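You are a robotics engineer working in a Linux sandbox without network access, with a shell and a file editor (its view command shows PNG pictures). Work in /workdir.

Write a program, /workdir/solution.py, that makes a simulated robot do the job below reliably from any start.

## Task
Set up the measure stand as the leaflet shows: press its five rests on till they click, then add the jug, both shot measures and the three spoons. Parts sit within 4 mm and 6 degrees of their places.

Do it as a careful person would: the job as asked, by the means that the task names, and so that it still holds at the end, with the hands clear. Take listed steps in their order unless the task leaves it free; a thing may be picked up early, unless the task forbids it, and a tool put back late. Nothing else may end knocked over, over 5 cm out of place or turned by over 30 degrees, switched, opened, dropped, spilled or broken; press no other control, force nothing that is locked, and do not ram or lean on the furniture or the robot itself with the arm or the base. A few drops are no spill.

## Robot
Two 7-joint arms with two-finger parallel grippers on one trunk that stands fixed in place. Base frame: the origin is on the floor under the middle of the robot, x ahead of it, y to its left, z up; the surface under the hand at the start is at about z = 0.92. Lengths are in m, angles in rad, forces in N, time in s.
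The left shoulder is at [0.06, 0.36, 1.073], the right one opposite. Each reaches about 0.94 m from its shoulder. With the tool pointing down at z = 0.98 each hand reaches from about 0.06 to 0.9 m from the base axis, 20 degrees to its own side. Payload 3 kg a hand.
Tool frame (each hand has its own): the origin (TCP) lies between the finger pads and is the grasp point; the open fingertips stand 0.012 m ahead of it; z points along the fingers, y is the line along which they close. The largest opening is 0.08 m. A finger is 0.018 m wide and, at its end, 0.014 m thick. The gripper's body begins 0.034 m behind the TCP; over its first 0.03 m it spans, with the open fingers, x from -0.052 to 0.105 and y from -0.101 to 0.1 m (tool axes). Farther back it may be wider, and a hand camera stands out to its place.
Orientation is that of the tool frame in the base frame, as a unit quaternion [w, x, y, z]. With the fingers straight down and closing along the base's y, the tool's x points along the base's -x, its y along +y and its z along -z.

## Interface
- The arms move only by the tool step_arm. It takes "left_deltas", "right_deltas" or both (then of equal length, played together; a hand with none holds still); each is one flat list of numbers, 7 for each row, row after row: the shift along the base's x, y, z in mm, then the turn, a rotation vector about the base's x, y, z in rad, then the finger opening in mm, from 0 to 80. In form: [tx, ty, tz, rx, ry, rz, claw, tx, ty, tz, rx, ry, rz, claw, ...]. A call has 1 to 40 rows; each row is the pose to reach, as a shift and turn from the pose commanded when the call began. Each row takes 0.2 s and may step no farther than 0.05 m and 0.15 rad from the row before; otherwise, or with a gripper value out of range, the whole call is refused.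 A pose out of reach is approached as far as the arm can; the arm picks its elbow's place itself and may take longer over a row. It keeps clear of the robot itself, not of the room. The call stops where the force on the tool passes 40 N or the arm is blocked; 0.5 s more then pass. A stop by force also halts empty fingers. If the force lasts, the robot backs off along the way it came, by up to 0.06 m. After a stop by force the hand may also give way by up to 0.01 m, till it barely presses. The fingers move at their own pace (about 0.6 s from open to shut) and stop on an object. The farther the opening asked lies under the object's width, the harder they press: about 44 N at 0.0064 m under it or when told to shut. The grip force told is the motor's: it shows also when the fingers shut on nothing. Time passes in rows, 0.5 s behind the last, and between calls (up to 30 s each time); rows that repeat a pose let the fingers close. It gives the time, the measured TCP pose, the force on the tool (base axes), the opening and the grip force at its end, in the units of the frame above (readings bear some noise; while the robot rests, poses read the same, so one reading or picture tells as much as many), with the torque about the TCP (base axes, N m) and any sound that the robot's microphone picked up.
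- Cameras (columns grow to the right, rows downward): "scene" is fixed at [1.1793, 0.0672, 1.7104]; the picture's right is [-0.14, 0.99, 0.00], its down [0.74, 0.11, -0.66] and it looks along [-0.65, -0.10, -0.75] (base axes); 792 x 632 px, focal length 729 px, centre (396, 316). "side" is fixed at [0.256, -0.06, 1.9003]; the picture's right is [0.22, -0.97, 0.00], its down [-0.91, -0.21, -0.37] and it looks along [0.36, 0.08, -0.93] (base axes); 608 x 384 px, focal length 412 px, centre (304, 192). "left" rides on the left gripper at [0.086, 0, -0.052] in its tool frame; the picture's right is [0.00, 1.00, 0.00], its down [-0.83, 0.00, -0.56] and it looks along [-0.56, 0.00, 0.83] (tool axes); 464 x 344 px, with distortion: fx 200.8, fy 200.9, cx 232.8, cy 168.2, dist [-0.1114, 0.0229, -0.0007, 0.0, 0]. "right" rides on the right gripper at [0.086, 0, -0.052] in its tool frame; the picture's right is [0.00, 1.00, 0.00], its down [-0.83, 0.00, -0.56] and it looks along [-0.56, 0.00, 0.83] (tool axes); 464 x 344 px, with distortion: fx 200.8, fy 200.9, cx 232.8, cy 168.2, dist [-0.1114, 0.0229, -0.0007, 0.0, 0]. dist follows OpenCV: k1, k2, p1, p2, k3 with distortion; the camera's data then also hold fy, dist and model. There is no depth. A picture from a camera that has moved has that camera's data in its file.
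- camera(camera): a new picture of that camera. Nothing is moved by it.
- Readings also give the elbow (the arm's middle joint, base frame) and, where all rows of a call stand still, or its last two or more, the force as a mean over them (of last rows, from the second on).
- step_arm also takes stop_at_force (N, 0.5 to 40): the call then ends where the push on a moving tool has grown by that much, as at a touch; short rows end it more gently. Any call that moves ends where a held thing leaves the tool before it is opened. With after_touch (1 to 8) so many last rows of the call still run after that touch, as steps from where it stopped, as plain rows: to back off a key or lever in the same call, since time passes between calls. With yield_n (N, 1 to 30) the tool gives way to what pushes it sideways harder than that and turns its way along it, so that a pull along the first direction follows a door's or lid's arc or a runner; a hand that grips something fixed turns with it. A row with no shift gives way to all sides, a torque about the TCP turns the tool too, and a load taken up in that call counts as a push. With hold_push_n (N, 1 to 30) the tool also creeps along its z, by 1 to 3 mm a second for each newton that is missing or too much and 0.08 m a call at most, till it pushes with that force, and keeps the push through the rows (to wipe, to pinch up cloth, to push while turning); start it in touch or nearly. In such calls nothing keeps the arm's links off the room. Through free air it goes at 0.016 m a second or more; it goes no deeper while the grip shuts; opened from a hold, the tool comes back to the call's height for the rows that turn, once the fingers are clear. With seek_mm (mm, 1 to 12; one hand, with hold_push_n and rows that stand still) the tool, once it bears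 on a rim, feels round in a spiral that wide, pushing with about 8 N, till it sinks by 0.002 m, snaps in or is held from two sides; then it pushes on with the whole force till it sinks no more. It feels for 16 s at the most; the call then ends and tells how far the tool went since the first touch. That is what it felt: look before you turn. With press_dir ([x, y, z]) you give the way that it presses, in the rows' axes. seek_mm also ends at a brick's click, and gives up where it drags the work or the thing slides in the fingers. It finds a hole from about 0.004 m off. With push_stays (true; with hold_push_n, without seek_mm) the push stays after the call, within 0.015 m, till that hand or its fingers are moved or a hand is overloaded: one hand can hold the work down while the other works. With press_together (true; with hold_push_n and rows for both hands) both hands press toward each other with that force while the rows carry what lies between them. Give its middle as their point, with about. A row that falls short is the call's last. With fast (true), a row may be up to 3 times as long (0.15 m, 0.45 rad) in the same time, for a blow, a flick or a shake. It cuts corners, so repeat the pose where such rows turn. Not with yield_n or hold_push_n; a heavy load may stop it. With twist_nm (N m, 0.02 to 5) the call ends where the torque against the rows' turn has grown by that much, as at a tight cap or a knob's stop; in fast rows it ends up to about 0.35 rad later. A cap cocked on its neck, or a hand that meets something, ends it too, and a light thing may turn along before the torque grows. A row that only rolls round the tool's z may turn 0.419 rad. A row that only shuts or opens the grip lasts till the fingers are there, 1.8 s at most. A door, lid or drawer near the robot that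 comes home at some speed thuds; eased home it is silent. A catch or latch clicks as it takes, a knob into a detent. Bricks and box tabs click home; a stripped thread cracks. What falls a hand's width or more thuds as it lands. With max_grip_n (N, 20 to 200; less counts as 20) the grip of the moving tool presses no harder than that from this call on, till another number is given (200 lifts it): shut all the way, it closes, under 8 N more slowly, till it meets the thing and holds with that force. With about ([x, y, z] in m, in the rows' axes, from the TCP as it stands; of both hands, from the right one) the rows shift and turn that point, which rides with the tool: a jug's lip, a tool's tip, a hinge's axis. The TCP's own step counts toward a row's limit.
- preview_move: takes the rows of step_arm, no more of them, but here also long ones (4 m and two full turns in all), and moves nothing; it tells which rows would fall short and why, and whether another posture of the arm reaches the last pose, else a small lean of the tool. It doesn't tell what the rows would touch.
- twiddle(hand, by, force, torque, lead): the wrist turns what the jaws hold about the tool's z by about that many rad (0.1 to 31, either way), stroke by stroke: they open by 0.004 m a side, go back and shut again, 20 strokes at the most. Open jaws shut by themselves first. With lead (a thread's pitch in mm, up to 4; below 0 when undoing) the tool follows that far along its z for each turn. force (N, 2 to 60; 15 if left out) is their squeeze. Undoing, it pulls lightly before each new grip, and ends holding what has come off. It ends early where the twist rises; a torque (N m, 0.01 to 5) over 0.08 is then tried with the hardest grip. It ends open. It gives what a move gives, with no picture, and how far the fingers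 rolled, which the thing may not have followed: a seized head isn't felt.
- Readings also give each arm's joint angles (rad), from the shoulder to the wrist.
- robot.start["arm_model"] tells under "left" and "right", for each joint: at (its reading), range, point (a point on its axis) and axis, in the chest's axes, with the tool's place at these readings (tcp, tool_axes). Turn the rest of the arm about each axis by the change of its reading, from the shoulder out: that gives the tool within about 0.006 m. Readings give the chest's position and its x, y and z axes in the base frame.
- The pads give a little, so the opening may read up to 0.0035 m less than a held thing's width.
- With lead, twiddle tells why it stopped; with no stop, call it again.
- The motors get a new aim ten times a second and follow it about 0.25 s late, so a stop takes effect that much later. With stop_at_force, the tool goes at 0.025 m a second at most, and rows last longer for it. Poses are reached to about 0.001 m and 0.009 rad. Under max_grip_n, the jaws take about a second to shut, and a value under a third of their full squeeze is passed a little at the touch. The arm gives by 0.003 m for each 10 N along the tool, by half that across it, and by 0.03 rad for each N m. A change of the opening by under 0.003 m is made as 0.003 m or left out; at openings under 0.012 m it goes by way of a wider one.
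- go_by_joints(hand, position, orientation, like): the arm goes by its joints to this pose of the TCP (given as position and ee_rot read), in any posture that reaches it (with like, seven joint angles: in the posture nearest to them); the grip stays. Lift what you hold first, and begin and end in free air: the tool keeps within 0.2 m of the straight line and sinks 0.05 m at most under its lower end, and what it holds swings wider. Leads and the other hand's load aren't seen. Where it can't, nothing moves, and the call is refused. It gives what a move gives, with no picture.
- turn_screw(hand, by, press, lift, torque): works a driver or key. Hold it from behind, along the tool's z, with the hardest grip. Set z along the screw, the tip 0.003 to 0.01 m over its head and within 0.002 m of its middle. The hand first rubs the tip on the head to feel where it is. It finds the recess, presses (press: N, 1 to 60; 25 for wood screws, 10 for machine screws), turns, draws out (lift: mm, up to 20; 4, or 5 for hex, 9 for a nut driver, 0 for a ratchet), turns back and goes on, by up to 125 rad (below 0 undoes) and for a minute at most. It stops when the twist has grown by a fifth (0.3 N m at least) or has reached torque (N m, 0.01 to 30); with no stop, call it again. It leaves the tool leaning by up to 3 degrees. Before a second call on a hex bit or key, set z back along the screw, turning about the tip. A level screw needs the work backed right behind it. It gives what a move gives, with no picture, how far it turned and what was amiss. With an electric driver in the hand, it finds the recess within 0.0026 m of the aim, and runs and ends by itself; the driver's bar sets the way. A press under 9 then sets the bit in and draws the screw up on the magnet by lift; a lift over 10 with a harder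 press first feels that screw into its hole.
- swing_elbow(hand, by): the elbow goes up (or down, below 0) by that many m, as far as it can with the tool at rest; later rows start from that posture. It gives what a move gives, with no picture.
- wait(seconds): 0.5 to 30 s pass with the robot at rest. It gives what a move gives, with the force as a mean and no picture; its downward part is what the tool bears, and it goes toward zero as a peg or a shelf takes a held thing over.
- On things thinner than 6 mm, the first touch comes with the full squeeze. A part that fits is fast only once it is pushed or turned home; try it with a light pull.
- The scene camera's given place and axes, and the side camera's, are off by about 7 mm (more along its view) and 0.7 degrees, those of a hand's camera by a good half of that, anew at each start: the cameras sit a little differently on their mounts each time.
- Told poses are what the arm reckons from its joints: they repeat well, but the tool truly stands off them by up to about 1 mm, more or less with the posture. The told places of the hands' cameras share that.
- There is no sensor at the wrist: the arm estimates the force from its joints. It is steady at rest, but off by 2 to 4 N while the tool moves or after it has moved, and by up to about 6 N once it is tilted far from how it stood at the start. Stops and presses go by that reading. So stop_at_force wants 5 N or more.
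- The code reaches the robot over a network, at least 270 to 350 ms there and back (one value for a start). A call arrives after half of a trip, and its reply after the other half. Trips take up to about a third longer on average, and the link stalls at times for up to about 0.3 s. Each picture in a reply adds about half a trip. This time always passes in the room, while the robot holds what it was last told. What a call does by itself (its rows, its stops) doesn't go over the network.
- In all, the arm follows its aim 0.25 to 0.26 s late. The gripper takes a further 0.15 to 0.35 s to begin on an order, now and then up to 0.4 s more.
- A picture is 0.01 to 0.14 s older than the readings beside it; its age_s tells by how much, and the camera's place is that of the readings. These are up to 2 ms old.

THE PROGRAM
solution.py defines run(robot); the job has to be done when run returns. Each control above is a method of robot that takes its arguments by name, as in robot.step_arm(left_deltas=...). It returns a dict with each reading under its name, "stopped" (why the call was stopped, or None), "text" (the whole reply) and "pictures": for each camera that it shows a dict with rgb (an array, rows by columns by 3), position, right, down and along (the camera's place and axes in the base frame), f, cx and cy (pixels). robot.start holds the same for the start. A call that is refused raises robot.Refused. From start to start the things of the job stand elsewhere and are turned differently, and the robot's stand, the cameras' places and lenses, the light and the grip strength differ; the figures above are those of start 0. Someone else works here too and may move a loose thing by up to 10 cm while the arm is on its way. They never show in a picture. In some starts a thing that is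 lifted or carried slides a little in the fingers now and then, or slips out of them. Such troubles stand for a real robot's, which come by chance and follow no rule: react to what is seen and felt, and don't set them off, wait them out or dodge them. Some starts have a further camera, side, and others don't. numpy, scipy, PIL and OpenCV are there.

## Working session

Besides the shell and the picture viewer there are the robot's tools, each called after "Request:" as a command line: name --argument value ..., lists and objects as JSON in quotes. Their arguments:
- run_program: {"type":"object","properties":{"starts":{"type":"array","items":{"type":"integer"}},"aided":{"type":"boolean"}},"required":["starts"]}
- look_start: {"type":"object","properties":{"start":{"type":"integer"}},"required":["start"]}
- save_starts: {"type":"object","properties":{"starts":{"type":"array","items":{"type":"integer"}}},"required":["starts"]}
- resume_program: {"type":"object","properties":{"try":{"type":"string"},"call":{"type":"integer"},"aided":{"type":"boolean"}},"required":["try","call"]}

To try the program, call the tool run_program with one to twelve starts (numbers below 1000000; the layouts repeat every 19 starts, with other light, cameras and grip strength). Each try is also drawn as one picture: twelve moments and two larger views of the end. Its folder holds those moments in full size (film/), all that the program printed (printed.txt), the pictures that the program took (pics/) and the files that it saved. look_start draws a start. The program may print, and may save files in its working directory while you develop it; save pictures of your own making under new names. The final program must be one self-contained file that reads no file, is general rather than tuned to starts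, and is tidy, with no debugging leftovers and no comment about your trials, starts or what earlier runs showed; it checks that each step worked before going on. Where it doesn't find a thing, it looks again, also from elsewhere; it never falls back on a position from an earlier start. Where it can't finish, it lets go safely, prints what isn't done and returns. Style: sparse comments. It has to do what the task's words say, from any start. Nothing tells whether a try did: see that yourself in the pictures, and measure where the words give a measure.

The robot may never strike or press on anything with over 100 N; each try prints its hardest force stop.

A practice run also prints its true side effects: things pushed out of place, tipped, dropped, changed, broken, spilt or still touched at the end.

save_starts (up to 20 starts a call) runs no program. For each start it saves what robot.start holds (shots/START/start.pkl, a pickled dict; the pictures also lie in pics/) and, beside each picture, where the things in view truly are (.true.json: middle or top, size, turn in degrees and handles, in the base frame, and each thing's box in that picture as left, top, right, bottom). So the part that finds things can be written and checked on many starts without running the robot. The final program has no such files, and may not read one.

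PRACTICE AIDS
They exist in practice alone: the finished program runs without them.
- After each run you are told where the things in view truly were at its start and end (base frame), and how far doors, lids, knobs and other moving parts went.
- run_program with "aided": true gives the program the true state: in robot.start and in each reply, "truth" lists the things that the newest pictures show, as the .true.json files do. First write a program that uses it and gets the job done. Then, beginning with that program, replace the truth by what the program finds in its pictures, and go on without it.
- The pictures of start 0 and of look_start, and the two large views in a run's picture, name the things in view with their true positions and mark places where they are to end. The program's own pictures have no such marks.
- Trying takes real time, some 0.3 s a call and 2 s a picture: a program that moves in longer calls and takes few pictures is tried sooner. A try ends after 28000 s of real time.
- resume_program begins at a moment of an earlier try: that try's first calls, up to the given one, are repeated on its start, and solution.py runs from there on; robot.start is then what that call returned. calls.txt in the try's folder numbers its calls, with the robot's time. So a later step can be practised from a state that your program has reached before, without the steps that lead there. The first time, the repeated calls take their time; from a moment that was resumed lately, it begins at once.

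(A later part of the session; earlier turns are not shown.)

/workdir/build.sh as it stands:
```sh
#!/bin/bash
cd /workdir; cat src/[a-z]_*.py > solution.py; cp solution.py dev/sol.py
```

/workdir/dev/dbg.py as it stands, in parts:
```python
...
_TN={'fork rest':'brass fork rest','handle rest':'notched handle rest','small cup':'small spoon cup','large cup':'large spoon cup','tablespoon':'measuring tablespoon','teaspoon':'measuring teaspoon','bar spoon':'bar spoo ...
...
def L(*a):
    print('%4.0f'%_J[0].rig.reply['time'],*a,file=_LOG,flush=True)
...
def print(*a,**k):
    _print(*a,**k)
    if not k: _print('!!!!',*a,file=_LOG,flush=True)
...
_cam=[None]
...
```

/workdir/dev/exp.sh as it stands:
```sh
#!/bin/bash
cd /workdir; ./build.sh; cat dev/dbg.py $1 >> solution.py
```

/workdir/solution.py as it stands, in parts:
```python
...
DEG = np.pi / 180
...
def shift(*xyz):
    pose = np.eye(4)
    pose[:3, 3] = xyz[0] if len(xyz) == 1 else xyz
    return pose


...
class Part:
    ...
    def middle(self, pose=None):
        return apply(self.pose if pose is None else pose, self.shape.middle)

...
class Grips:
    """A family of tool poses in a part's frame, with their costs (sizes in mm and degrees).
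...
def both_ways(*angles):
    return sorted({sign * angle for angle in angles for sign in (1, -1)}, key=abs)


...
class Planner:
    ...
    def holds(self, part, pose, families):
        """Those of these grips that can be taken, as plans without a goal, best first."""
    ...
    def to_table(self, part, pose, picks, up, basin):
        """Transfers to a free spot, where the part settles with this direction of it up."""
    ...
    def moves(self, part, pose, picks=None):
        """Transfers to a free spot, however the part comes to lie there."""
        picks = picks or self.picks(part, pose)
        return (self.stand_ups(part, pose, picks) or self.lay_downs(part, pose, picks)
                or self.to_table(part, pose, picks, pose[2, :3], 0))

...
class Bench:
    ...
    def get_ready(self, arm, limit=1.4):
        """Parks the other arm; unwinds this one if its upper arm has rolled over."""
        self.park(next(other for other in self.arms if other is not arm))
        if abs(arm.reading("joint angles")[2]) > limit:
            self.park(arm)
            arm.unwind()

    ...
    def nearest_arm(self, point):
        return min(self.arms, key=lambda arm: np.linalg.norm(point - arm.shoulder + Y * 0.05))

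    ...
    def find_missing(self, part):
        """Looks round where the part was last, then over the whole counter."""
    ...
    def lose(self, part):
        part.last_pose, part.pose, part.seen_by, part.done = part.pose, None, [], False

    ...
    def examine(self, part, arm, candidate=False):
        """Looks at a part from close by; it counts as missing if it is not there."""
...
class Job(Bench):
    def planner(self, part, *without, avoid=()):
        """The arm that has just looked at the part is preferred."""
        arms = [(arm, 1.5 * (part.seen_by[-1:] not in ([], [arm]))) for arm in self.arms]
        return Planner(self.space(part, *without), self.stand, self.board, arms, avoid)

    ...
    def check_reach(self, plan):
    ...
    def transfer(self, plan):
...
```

```bash
cd /workdir; cat src/d_find.py; sed -n 1,212p src/c_vision.py
```

```text
# ---------------------------------------------------------------- searching

def peaks(score, apart, least, count):
    """The places on the table where a map is highest."""
    score, found = score.copy(), []
    while len(found) < count:
        _, top, _, (j, i) = cv2.minMaxLoc(score)
        if top < least:
            break
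        found.append(np.array([*(AREA[0] + np.array([i, j]) * CELL), TABLE]))
        cv2.circle(score, (j, i), int(apart / CELL), -1, -1)
    return found


def colour_map(views, colour, height):
    layers = [view.from_above(view.tone(colour), height) for view in views]
    return sum(tone * weight for tone, weight in layers) / (sum(weight for _, weight in layers) + 0.2)


def outline_map(shape, lie, views):
    """Where a shape's rim, or else its outline from above, is found in the views."""
    if lie[2, 2] > 0.7:
        path = shape.wires[0][0]
        points, tangents = (path[1:] + path[:-1]) / 2, np.diff(path, axis=0)
    else:
        points, tangents, _ = shape.edges(inv(shift(0, 0, 1) @ DOWN) @ lie, 3 * MM)
    points, tangents = apply(lie, points), tangents @ lie[:3, :3].T
    layers = [view.from_above(view.rgb, TABLE + np.median(points[:, 2])) for view in views]
    field = sum(edge_field(rgb) * weight[..., None] for rgb, weight in layers)
    field /= (sum(weight for _, weight in layers) + 0.3)[..., None]
    radii = np.hypot(points[:, 0], points[:, 1])
    half, best = int(radii.max() / CELL) + 2, np.zeros(GRID, np.float32)
    for yaw in np.arange(0, 2 * np.pi, 0.003 / np.clip(np.ptp(radii), 0.0001, 0.02)):
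        cells = np.round(apply(turn(Z * yaw), points)[:, :2] / CELL).astype(int) + half
        doubled = np.exp(-2j * (np.arctan2(tangents[:, 1], tangents[:, 0]) + yaw)) / len(points)
        kernel = np.zeros((2 * half + 1, 2 * half + 1), complex)
        np.add.at(kernel, tuple(cells.T), doubled)
        best = np.maximum(best, cv2.filter2D(field[..., 0], -1, kernel.real) + cv2.filter2D(field[..., 1], -1, kernel.imag))
    return best


def sweep(shape, poses, views, slides=np.zeros((1, 3))):
    """Tries each pose with these shifts; gives (score, pose) at its best place, best first."""
    ranked = []
    for pose in poses:
        total, count = np.zeros(len(slides)), np.full(len(slides), 10.0)
        for view in views:
            contour = Contour(shape, pose, view, 4.0, masked=False)
            if shape.colour:
                contour.keep(contour.signs != 0)
            if len(contour.uv) < 4:
                continue
            seen = contour.seen.astype(np.float32) + (slides @ view.pose[:3, :3]).astype(np.float32)[:, None]
            uv = FOCAL * seen[..., :2] / np.maximum(seen[..., 2:], 0.005) + MIDDLE.astype(np.float32)
            field = cv2.remap(view.slope(shape.colour), uv, None, cv2.INTER_NEAREST)
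            nx, ny = contour.normal.T.astype(np.float32)
            if shape.colour:
                value = np.clip(-(field[..., 0] * nx + field[..., 1] * ny) * contour.signs, -1, 0.8)
            else:
                value = field[..., 0] * (nx * nx - ny * ny) + field[..., 1] * (2 * nx * ny)
            total += value.sum(1)
            count += (field[..., 2].sum(1) + len(nx)) / 2
        best = np.argmax(total / count)
        ranked.append((total[best] / count[best], shift(slides[best]) @ pose))
    return sorted(ranked, key=first, reverse=True)


def agreement(shape, pose, views):
    """The share of a shape's edges that the pictures show, less where its colour is missing."""
    found = count = 0
    for view in views:
        contour = Contour(shape, pose, view)
        if shape.colour:
            contour.keep(contour.signs != 0)
        if len(contour.uv) < 4:
            continue
        gap, strength = contour.search(view, 1.5)
        value = ramp(strength, 0.25, 0.55) * np.exp(-(gap / 1.2) ** 2)
        if shape.colour == "glitter":
            value *= pick(view.tone("glitter"), contour.uv)
        if shape.colour in ("black", "brass"):
            inside = view.cover([apply(pose, s) for s in shape.solids]) & view.clear
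            beside = pick(view.tone(shape.colour), contour.uv + 2.5 * contour.normal)
            value *= (1 - 0.6 * beside) * ramp(view.tone(shape.colour)[inside].sum() / (inside.sum() + 1), 0.2, 0.65)
        found, count = found + value.sum(), count + len(value)
    return found / (count + 10)


def find_slab(shape, colour, views):
    """A long board lying on the table, roughly crosswise."""
    size = np.ptp(shape.solids[0], axis=0)
    score = cv2.blur(colour_map(views, colour, TABLE + 0.01), (int(size[1] / CELL), int(size[0] / CELL)))
    outline, best = Shape(shape.solids, colour=colour), (0, None)
    for seed in peaks(score, 0.08, 0.25, 2):
        poses = [shift(seed) @ turn(Z * yaw * DEG) for yaw in range(-40, 41, 2)]
        best = max(best, sweep(outline, poses, views, disc(0.04, 0.004))[0], key=first)
    if best[0] < 0.2:
        return None
    slack = spread((0.05, 0.05, 3), (8, 8, 0.2))
    pose = fit(outline, best[1], views, slack, (8, 6, 4), colour)
    pose = sweep(outline, [pose @ shift(Y * along) for along in np.arange(-0.06, 0.06, 0.003)], views)[0][1]
    return fit(outline, pose, views, slack, (6, 4, 3), colour)


def fit_stand(views, calibrate):
    """Finds the stand in one hand's views; with calibrate also how that hand's camera sits on its mount."""
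    mounts, hand = views[0].mounts, views[0].hand
    guesses = [pose for pose in (find_slab(STAND, "walnut", [view]) for view in views) if pose is not None]
    prior = nudge(guesses[0], np.median([offset(guesses[0], guess) for guess in guesses], 0))
    prior[2, 3] = TABLE
    slab, slack, found = Shape(STAND.solids), spread((0.05, 0.05, 3), (10, 10, 0.7)), []
    stages = ((slab, "walnut", (16, 12, 8, 6, 4)), (slab, "dark", (8, 6, 4)), (STAND, "dark", (6, 5, 4, 3, 2, 2)))
    for mount in [shift(Z * depth * MM) for depth in (0, -8, 8)] if calibrate else [mounts[hand]]:
        mounts[hand], stand = mount, prior
        for shape, colour, reaches in stages:
            stand = fit(shape, stand, views, slack, reaches, colour, calibrate, prior)
        found.append((agreement(STAND, stand, views), stand, mounts[hand]))
    _, stand, mounts[hand] = max(found, key=first)
    stand = fit(STAND, stand, views, slack, (4, 3, 3, 2, 2, 2, 1.5, 1.5), "dark", calibrate, prior)
    return agreement(STAND, stand, views), stand
# ---------------------------------------------------------------- pictures

FOCAL, MIDDLE, SIZE = 200.0, np.array([260.0, 182.0]), (520, 364)
TABLE = 0.92
AREA, CELL, GRID = np.array([[0.15, -0.75], [1.05, 0.85]]), 2 * MM, (450, 800)


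class View:
    """A hand camera's picture, undistorted and white-balanced."""

    def __init__(self, picture, hand, tool, gap, mounts):
        self.hand, self.tool, self.gap, self.mounts = hand, tool, gap, mounts
        axes = np.c_[picture["right"], picture["down"], picture["along"]]
        self.told = shift(picture["position"])
        self.told[:3, :3] = Rotation.from_matrix(axes).as_matrix()
        lens = np.array([[picture["f"], 0, picture["cx"]],
                         [0, picture.get("fy", picture["f"]), picture["cy"]], [0, 0, 1]])
        ideal = np.array([[FOCAL, 0, MIDDLE[0]], [0, FOCAL, MIDDLE[1]], [0, 0, 1]])
        u, v = cv2.initUndistortRectifyMap(lens, np.array(picture.get("dist", [0.0] * 5), float),
                                           None, ideal, SIZE, cv2.CV_32F)
        rgb = np.ascontiguousarray(picture["rgb"], np.float32)
        rgb = cv2.remap(rgb, u, v, cv2.INTER_CUBIC, borderMode=cv2.BORDER_REPLICATE)
        rows, columns = picture["rgb"].shape[:2]
        self.framed = (u > 2) & (u < columns - 3) & (v > 2) & (v < rows - 3)
        self.framed[[0, -1]] = self.framed[:, [0, -1]] = False
        self.framed[int(MIDDLE[1] + 0.72 * FOCAL):] = False
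        self.clear = self.framed & ~grow(self.cover([apply(tool, solid) for solid in finger_solids(gap)]), 3)
        self.rgb, self.cache = np.clip(rgb, 0, 255) / self._white(rgb), {}

    def without(self, solids, outlines=(), colour=None):
        """The view less what these solids cover, the edges of these (shape, pose) pairs and what has this colour."""
        lines = grow(self.tone(colour) > 0.5, 1) if colour else np.zeros(SIZE[::-1], bool)
        for shape, pose in outlines:
            u, v = np.round(Contour(shape, pose, self, 1.0).uv).astype(int).T
            lines[v, u] = True
        view = copy.copy(self)
        view.cache = {}
        view.clear = self.clear & ~grow(self.cover(solids), 2) & ~grow(lines, 1)
        return view

    def _white(self, rgb):
        pixels = rgb[::3, ::3][self.clear[::3, ::3]]
        pale = pixels[pixels.min(1) >= np.percentile(pixels.min(1), 70)]
        return np.maximum(np.median(pale, 0), 30).astype(np.float32)

    @property
    def pose(self):
        return self.told @ self.mounts[self.hand]

    def project(self, points):
        seen = apply(inv(self.pose), points)
        return FOCAL * seen[..., :2] / np.maximum(seen[..., 2:], 0.005) + MIDDLE

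    def cover(self, solids):
        mask = np.zeros(SIZE[::-1], np.uint8)
        for solid in solids:
            if apply(inv(self.pose), solid)[:, 2].min() > 0.005:
                hull = cv2.convexHull(np.clip(self.project(solid), -4000, 4000).astype(np.float32))
                cv2.fillConvexPoly(mask, np.round(hull * 8).astype(np.int32), 1, shift=3)
        return mask > 0

    def from_above(self, image, height):
        """An image laid out on a level plane, and how much it counts there."""
        camera = inv(self.pose)
        lens = np.array([[FOCAL, 0, MIDDLE[0]], [0, FOCAL, MIDDLE[1]], [0, 0, 1]])
        plane = lens @ np.c_[camera[:3, 1] * CELL, camera[:3, 0] * CELL, apply(camera, [*AREA[0], height])]
        rays = np.dstack([*np.meshgrid(*(np.arange(n) for n in SIZE)), np.ones(SIZE[::-1])]) @ np.linalg.inv(lens).T
        weight = (ramp(-unit(rays) @ self.pose[2, :3], 0.5, 0.75) * self.clear).astype(np.float32)
        return [cv2.warpPerspective(a, plane, GRID[::-1], flags=cv2.INTER_LINEAR | cv2.WARP_INVERSE_MAP)
                for a in (image, weight)]

    def tone(self, colour):
        """How well each pixel has this colour, from 0 to 1."""
        if colour not in self.cache:
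            r, g, b = cv2.GaussianBlur(self.rgb, (0, 0), 0.7).transpose(2, 0, 1)
            self.cache[colour] = COLOURS[colour](r, g, b).astype(np.float32)
        return self.cache[colour]

    def slope(self, colour):
        """A tone's gradient (with no colour, the edges of any kind) and whether the pixel is clear."""
        if ("slope", colour) not in self.cache:
            if colour:
                field = np.dstack(gradient(self.tone(colour), 1.2)) * 3.5
            else:
                field = edge_field(self.rgb)
            self.cache["slope", colour] = np.dstack([field * self.clear[..., None], self.clear]).astype(np.float32)
        return self.cache["slope", colour]


def grow(mask, pixels):
    return cv2.dilate(mask.astype(np.uint8), np.ones((2 * pixels + 1, 2 * pixels + 1), np.uint8)) > 0


def gradient(image, blur):
    image = cv2.GaussianBlur(image, (0, 0), blur)
    return [cv2.Sobel(image, -1, *d, scale=0.125) for d in ((1, 0), (0, 1))]


def edge_field(rgb):
    """Edges of either sign, as vectors of twice their normal's angle."""
    gx, gy = gradient(rgb, 0.6)
    mean = np.full((1, 3), 1 / 3, np.float32)
    along, across = cv2.transform(gx * gx - gy * gy, mean), cv2.transform(2 * gx * gy, mean)
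    field = np.dstack([along, across]) / (cv2.magnitude(along, across) + 0.025 ** 2)[..., None]
    return cv2.GaussianBlur(field, (0, 0), 0.7)


def ramp(value, zero, one):
    return np.clip((value - zero) / (one - zero), 0, 1)


COLOURS = {
    "dark": lambda r, g, b: 3 * (1 - r),
    "black": lambda r, g, b: ramp(g, 0.55, 0.38) * ramp((r + 0.05) / (b + 0.05), 1.33, 1.16),
    "brass": lambda r, g, b: ramp((g - b) / (r + 0.05), 0.255, 0.34) * ramp(r - b, 0.1, 0.2),
    "glitter": lambda r, g, b: ramp(np.sqrt(np.abs(cv2.cornerMinEigenVal(np.ascontiguousarray(g), 3))), 0.004, 0.02),
    "walnut": lambda r, g, b: ramp((r + 0.02) / (g + 0.02), 1.12, 1.25) * ramp(g, 0.65, 0.5),
    "beech": lambda r, g, b: ramp((r + 0.02) / (b + 0.02), 1.3, 1.5) * ramp(g, 0.35, 0.5),
}


def pick(image, uv):
    """The pixels nearest to these places."""
    u = np.clip((uv[..., 0] + 0.5).astype(np.int32), 0, SIZE[0] - 1)
    v = np.clip((uv[..., 1] + 0.5).astype(np.int32), 0, SIZE[1] - 1)
    return image[v, u]


def sample(image, uv):
    uv = uv.astype(np.float32)
    return cv2.remap(image, uv[..., 0], uv[..., 1], cv2.INTER_LINEAR)


class Contour:
    """Where a shape's edges should be in a view: points, pixels and outward normals."""

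    def __init__(self, shape, pose, view, spacing=3.0, masked=True):
        camera = view.pose
        relative = inv(camera) @ pose
        points, tangents, signs = shape.edges(relative, spacing / FOCAL)
        seen, tangents = apply(relative, points), tangents @ relative[:3, :3].T
        depth = np.maximum(seen[:, 2:], 0.005)
        flat = seen[:, :2] / depth
        along = unit(tangents[:, :2] - flat * tangents[:, 2:])
        normal = np.c_[along[:, 1], -along[:, 0]]
        uv = FOCAL * flat + MIDDLE
        keep = pick(view.clear if masked else view.framed, uv) & (seen[:, 2] > 0.02)
        self.uv, self.normal, self.signs, self.seen, self.points = uv, normal, signs, seen, apply(camera, seen)
        self.pull_seen = FOCAL * np.c_[normal, -(normal * flat).sum(1)] / depth
        self.pull = self.pull_seen @ camera[:3, :3].T
        self.keep(keep)

    def keep(self, which):
        for name, values in list(vars(self).items()):
            setattr(self, name, values[which])

    def search(self, view, reach, colour=None):
        """How far out along each normal the picture's edge lies (px), and how clear it is."""
        steps = np.arange(-reach - 1.5, reach + 1.6, 0.5)
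        line = self.uv[:, None] + steps[:, None] * self.normal[:, None]
        side = self.normal[:, None, ::-1] * [1, -1]
        image = view.tone(colour) if colour else view.rgb
        profile = sum(sample(image, line + k * side) for k in (-1, 0, 1)) / 3
        change = profile[:, :-2] - profile[:, 2:]
        edge = change * self.signs[:, None] * 0.3 if colour else np.sqrt((change ** 2).mean(2))
        edge = np.maximum(edge, 0) * pick(view.clear, line[:, 1:-1])
        before, peak, after = edge[:, :-2], edge[:, 1:-1], edge[:, 2:]
        strength = peak / (peak + 0.04) * (peak > before) * (peak >= after) * (peak > 0.012)
        best = np.argmax(strength * np.exp(-0.7 * (steps[2:-2] / reach) ** 2), 1)
        at = np.arange(len(best)), best
        bend = np.minimum(before[at] - 2 * peak[at] + after[at], -1e-6)
        return steps[2:-2][best] + np.clip(0.25 * (before[at] - after[at]) / bend, -0.3, 0.3), strength[at]


def spread(turns, shifts):
    return np.r_[np.broadcast_to(turns, 3) * DEG, np.broadcast_to(shifts, 3) * MM]


def fit(shape, pose, views, slack, reaches=(4, 3, 2, 2, 1.5), colour=None, calibrate=False, prior=None, axes=np.eye(3)):
    """Moves a pose till the shape's edges lie on the pictures' edges.

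    slack is how far it may stray from the prior, in these axes; with calibrate the cameras' mounts are fitted too.
    """
    prior = pose if prior is None else prior
    hands = sorted({v.hand for v in views}) if calibrate else []
    stiffness = np.diag(np.r_[slack, np.tile(spread(0.5, (4, 4, 8)), len(hands))] ** -2.0)
    both = np.kron(np.eye(2), axes)
    stiffness[:6, :6] = both @ stiffness[:6, :6] @ both.T
    for reach in reaches:
        strayed = np.concatenate([offset(prior, pose)] + [offset(np.eye(4), views[0].mounts[h]) for h in hands])
        normal, pull = stiffness.copy(), -stiffness @ strayed
        for view in views:
            contour = Contour(shape, pose, view)
            if len(contour.uv) < 4:
                continue
            gap, strength = contour.search(view, reach, colour)
            weight = strength ** 2 / (1 + (gap / (0.45 * reach)) ** 2) ** 2
            rows = np.zeros((len(gap), len(stiffness)))
            rows[:, :6] = np.c_[np.cross(contour.points - pose[:3, 3], contour.pull), contour.pull]
            if calibrate:
                at = 6 + 6 * hands.index(view.hand)
                rows[:, at:at + 6] = -np.c_[np.cross(contour.seen, contour.pull_seen), contour.pull_seen]
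            normal += (rows.T * weight) @ rows
            pull += (rows.T * weight) @ gap
        step = np.linalg.solve(normal, pull)
        pose = nudge(pose, step[:6])
        for i, hand in enumerate(hands):
            mounts = views[0].mounts
            mounts[hand] = mounts[hand] @ nudge(np.eye(4), step[6 + 6 * i:12 + 6 * i])
    return pose
```

```bash
cd /workdir; cat dev/drop.py dev/flip.py dev/sum.sh; cat > dev/lab2.py <<'E'

_RNG=np.random.default_rng(int(_time.time()*1e6)%2**32); _CAP=2400; _FORCED=set()
def _truth(part):
    c=[t for t in _cam[0] or [] if t['name']==_TN[part.name]]
    return c[0] if c else None
def _force(job,part,extra):
    for _ in range(7):
        try:
            if part.pose is None: job.find_missing(part); continue
            if not part.seen_by:
                job.examine(part,job.nearest_arm(part.middle())); t=_truth(part)
                if t and t['tilt']>150: return True
                continue
            pl=job.planner(part); pl.arms=[(a,p) for a,p in pl.arms if a in part.seen_by]
            picks=pl.holds(part,part.pose,extra)
            plans=pl.to_table(part,part.pose,picks,-Z,50*DEG) or pl.to_table(part,part.pose,picks,-Z,70*DEG)
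            if not plans:
                plans=pl.moves(part,part.pose)
                if not plans: return False
            plan=plans[_RNG.integers(min(len(plans),4))]
            job.get_ready(plan.arm); job.check_reach(plan); job.transfer(plan); part.fell=True
        except Trouble as e: print(f"forcing {part.name}: {e}")
    return False
_adv=Job.advance
def _adv2(job,part):
    k=job.parts.index(part)
    if k in (5,6) and k not in _FORCED and part.pose is not None:
        _FORCED.add(k); r=(19.9,13.9)[k-5]; d=(21,14)[k-5]; L('=== SCENARIO',part.name)
        if _force(job,part,[Grips([((0,r+a,d-.7),-Z,X) for a in (17,26,36)],14.6,23,(7,),both_ways(30,40,46),exact=False)]):
            L('=== FORCED'); job.lose(part); part.last_pose=shift(*_RNG.uniform(-.03,.03,2),0)@part.last_pose
        return
    return _adv(job,part)
Job.advance=_adv2
E
dev/exp.sh dev/lab2.py; python3 -c "import ast;ast.parse(open('solution.py').read())"
```

```text
_DROPPED={}; _RNG=np.random.default_rng(int(_time.time()*1e6)%2**32); _PDROP=0.45; _CAP=2700
_carry=Job.carry
def _carry2(self,plan):
    part=plan.part
    if plan.final and part not in _DROPPED and part.name in _WHICH:
        _DROPPED[part]=1
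        if _RNG.random()<_PDROP:
            arm=plan.arm; space,load=self.space(part),part.load(plan.hold,plan.width)
            way=arm.path(space.route(arm,arm.pose,space.above(plan.goal@plan.hold,0.012,load),load))
            arm.send(way[:max(int(_RNG.uniform(0.15,1.1)*len(way)),1)])
            L('DROP injected'); arm.set_fingers(min(arm.gap+0.007,0.08)); arm.set_fingers(0)
            if arm.empty: raise Trouble('it slipped out of the fingers')
            arm.loaded=True
    _carry(self,plan)
Job.carry=_carry2
_WHICH=set(_TN)-{'jug'}

_ts=Job.take_stock
def _flips(job):
    _ts(job)
    if _RNG.random()>0.25: return
    global _PDROP; _PDROP=0.15; L('MODE flip')
    part=job.parts[[8,8,3][_RNG.integers(3)]]
    try:
        for up,basin in ((Z,0),(X,part.basins[1]),(-Z,part.basins[0])):
            for _ in range(3):
                pl=job.planner(part); plan=pl.to_table(part,part.pose,pl.picks(part,part.pose),up,basin)
                if not plan: raise Trouble('no flip plan')
                if plan[0].arm in part.seen_by: break
                job.examine(part,plan[0].arm)
            job.get_ready(plan[0].arm); job.transfer(plan[0]); part.fell=True
        job.examine(part,plan[0].arm)
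    except Exception as e: L('FLIP failed',repr(e))
Job.take_stock=_flips
#!/bin/bash
# sum.sh RUN : troubles and oddities per start
for d in /workdir/runs/$1*; do echo "== $(basename $d) $(tail -1 $d/log.txt) T$(grep -c 'FINAL\|MOVE\|SHOVE' $d/log.txt)"; grep "^!!!!\|DOUBT\|EASE\|LOSE\|ELBOW\|choose\|limit\|Error" $d/log.txt | grep -v "stand is set up" | sed -e 's/^!!!! //; s/^ *//' | cut -c1-${W:-70} | uniq | head -${N:-8} | tr '\n' ';'; echo; done
```

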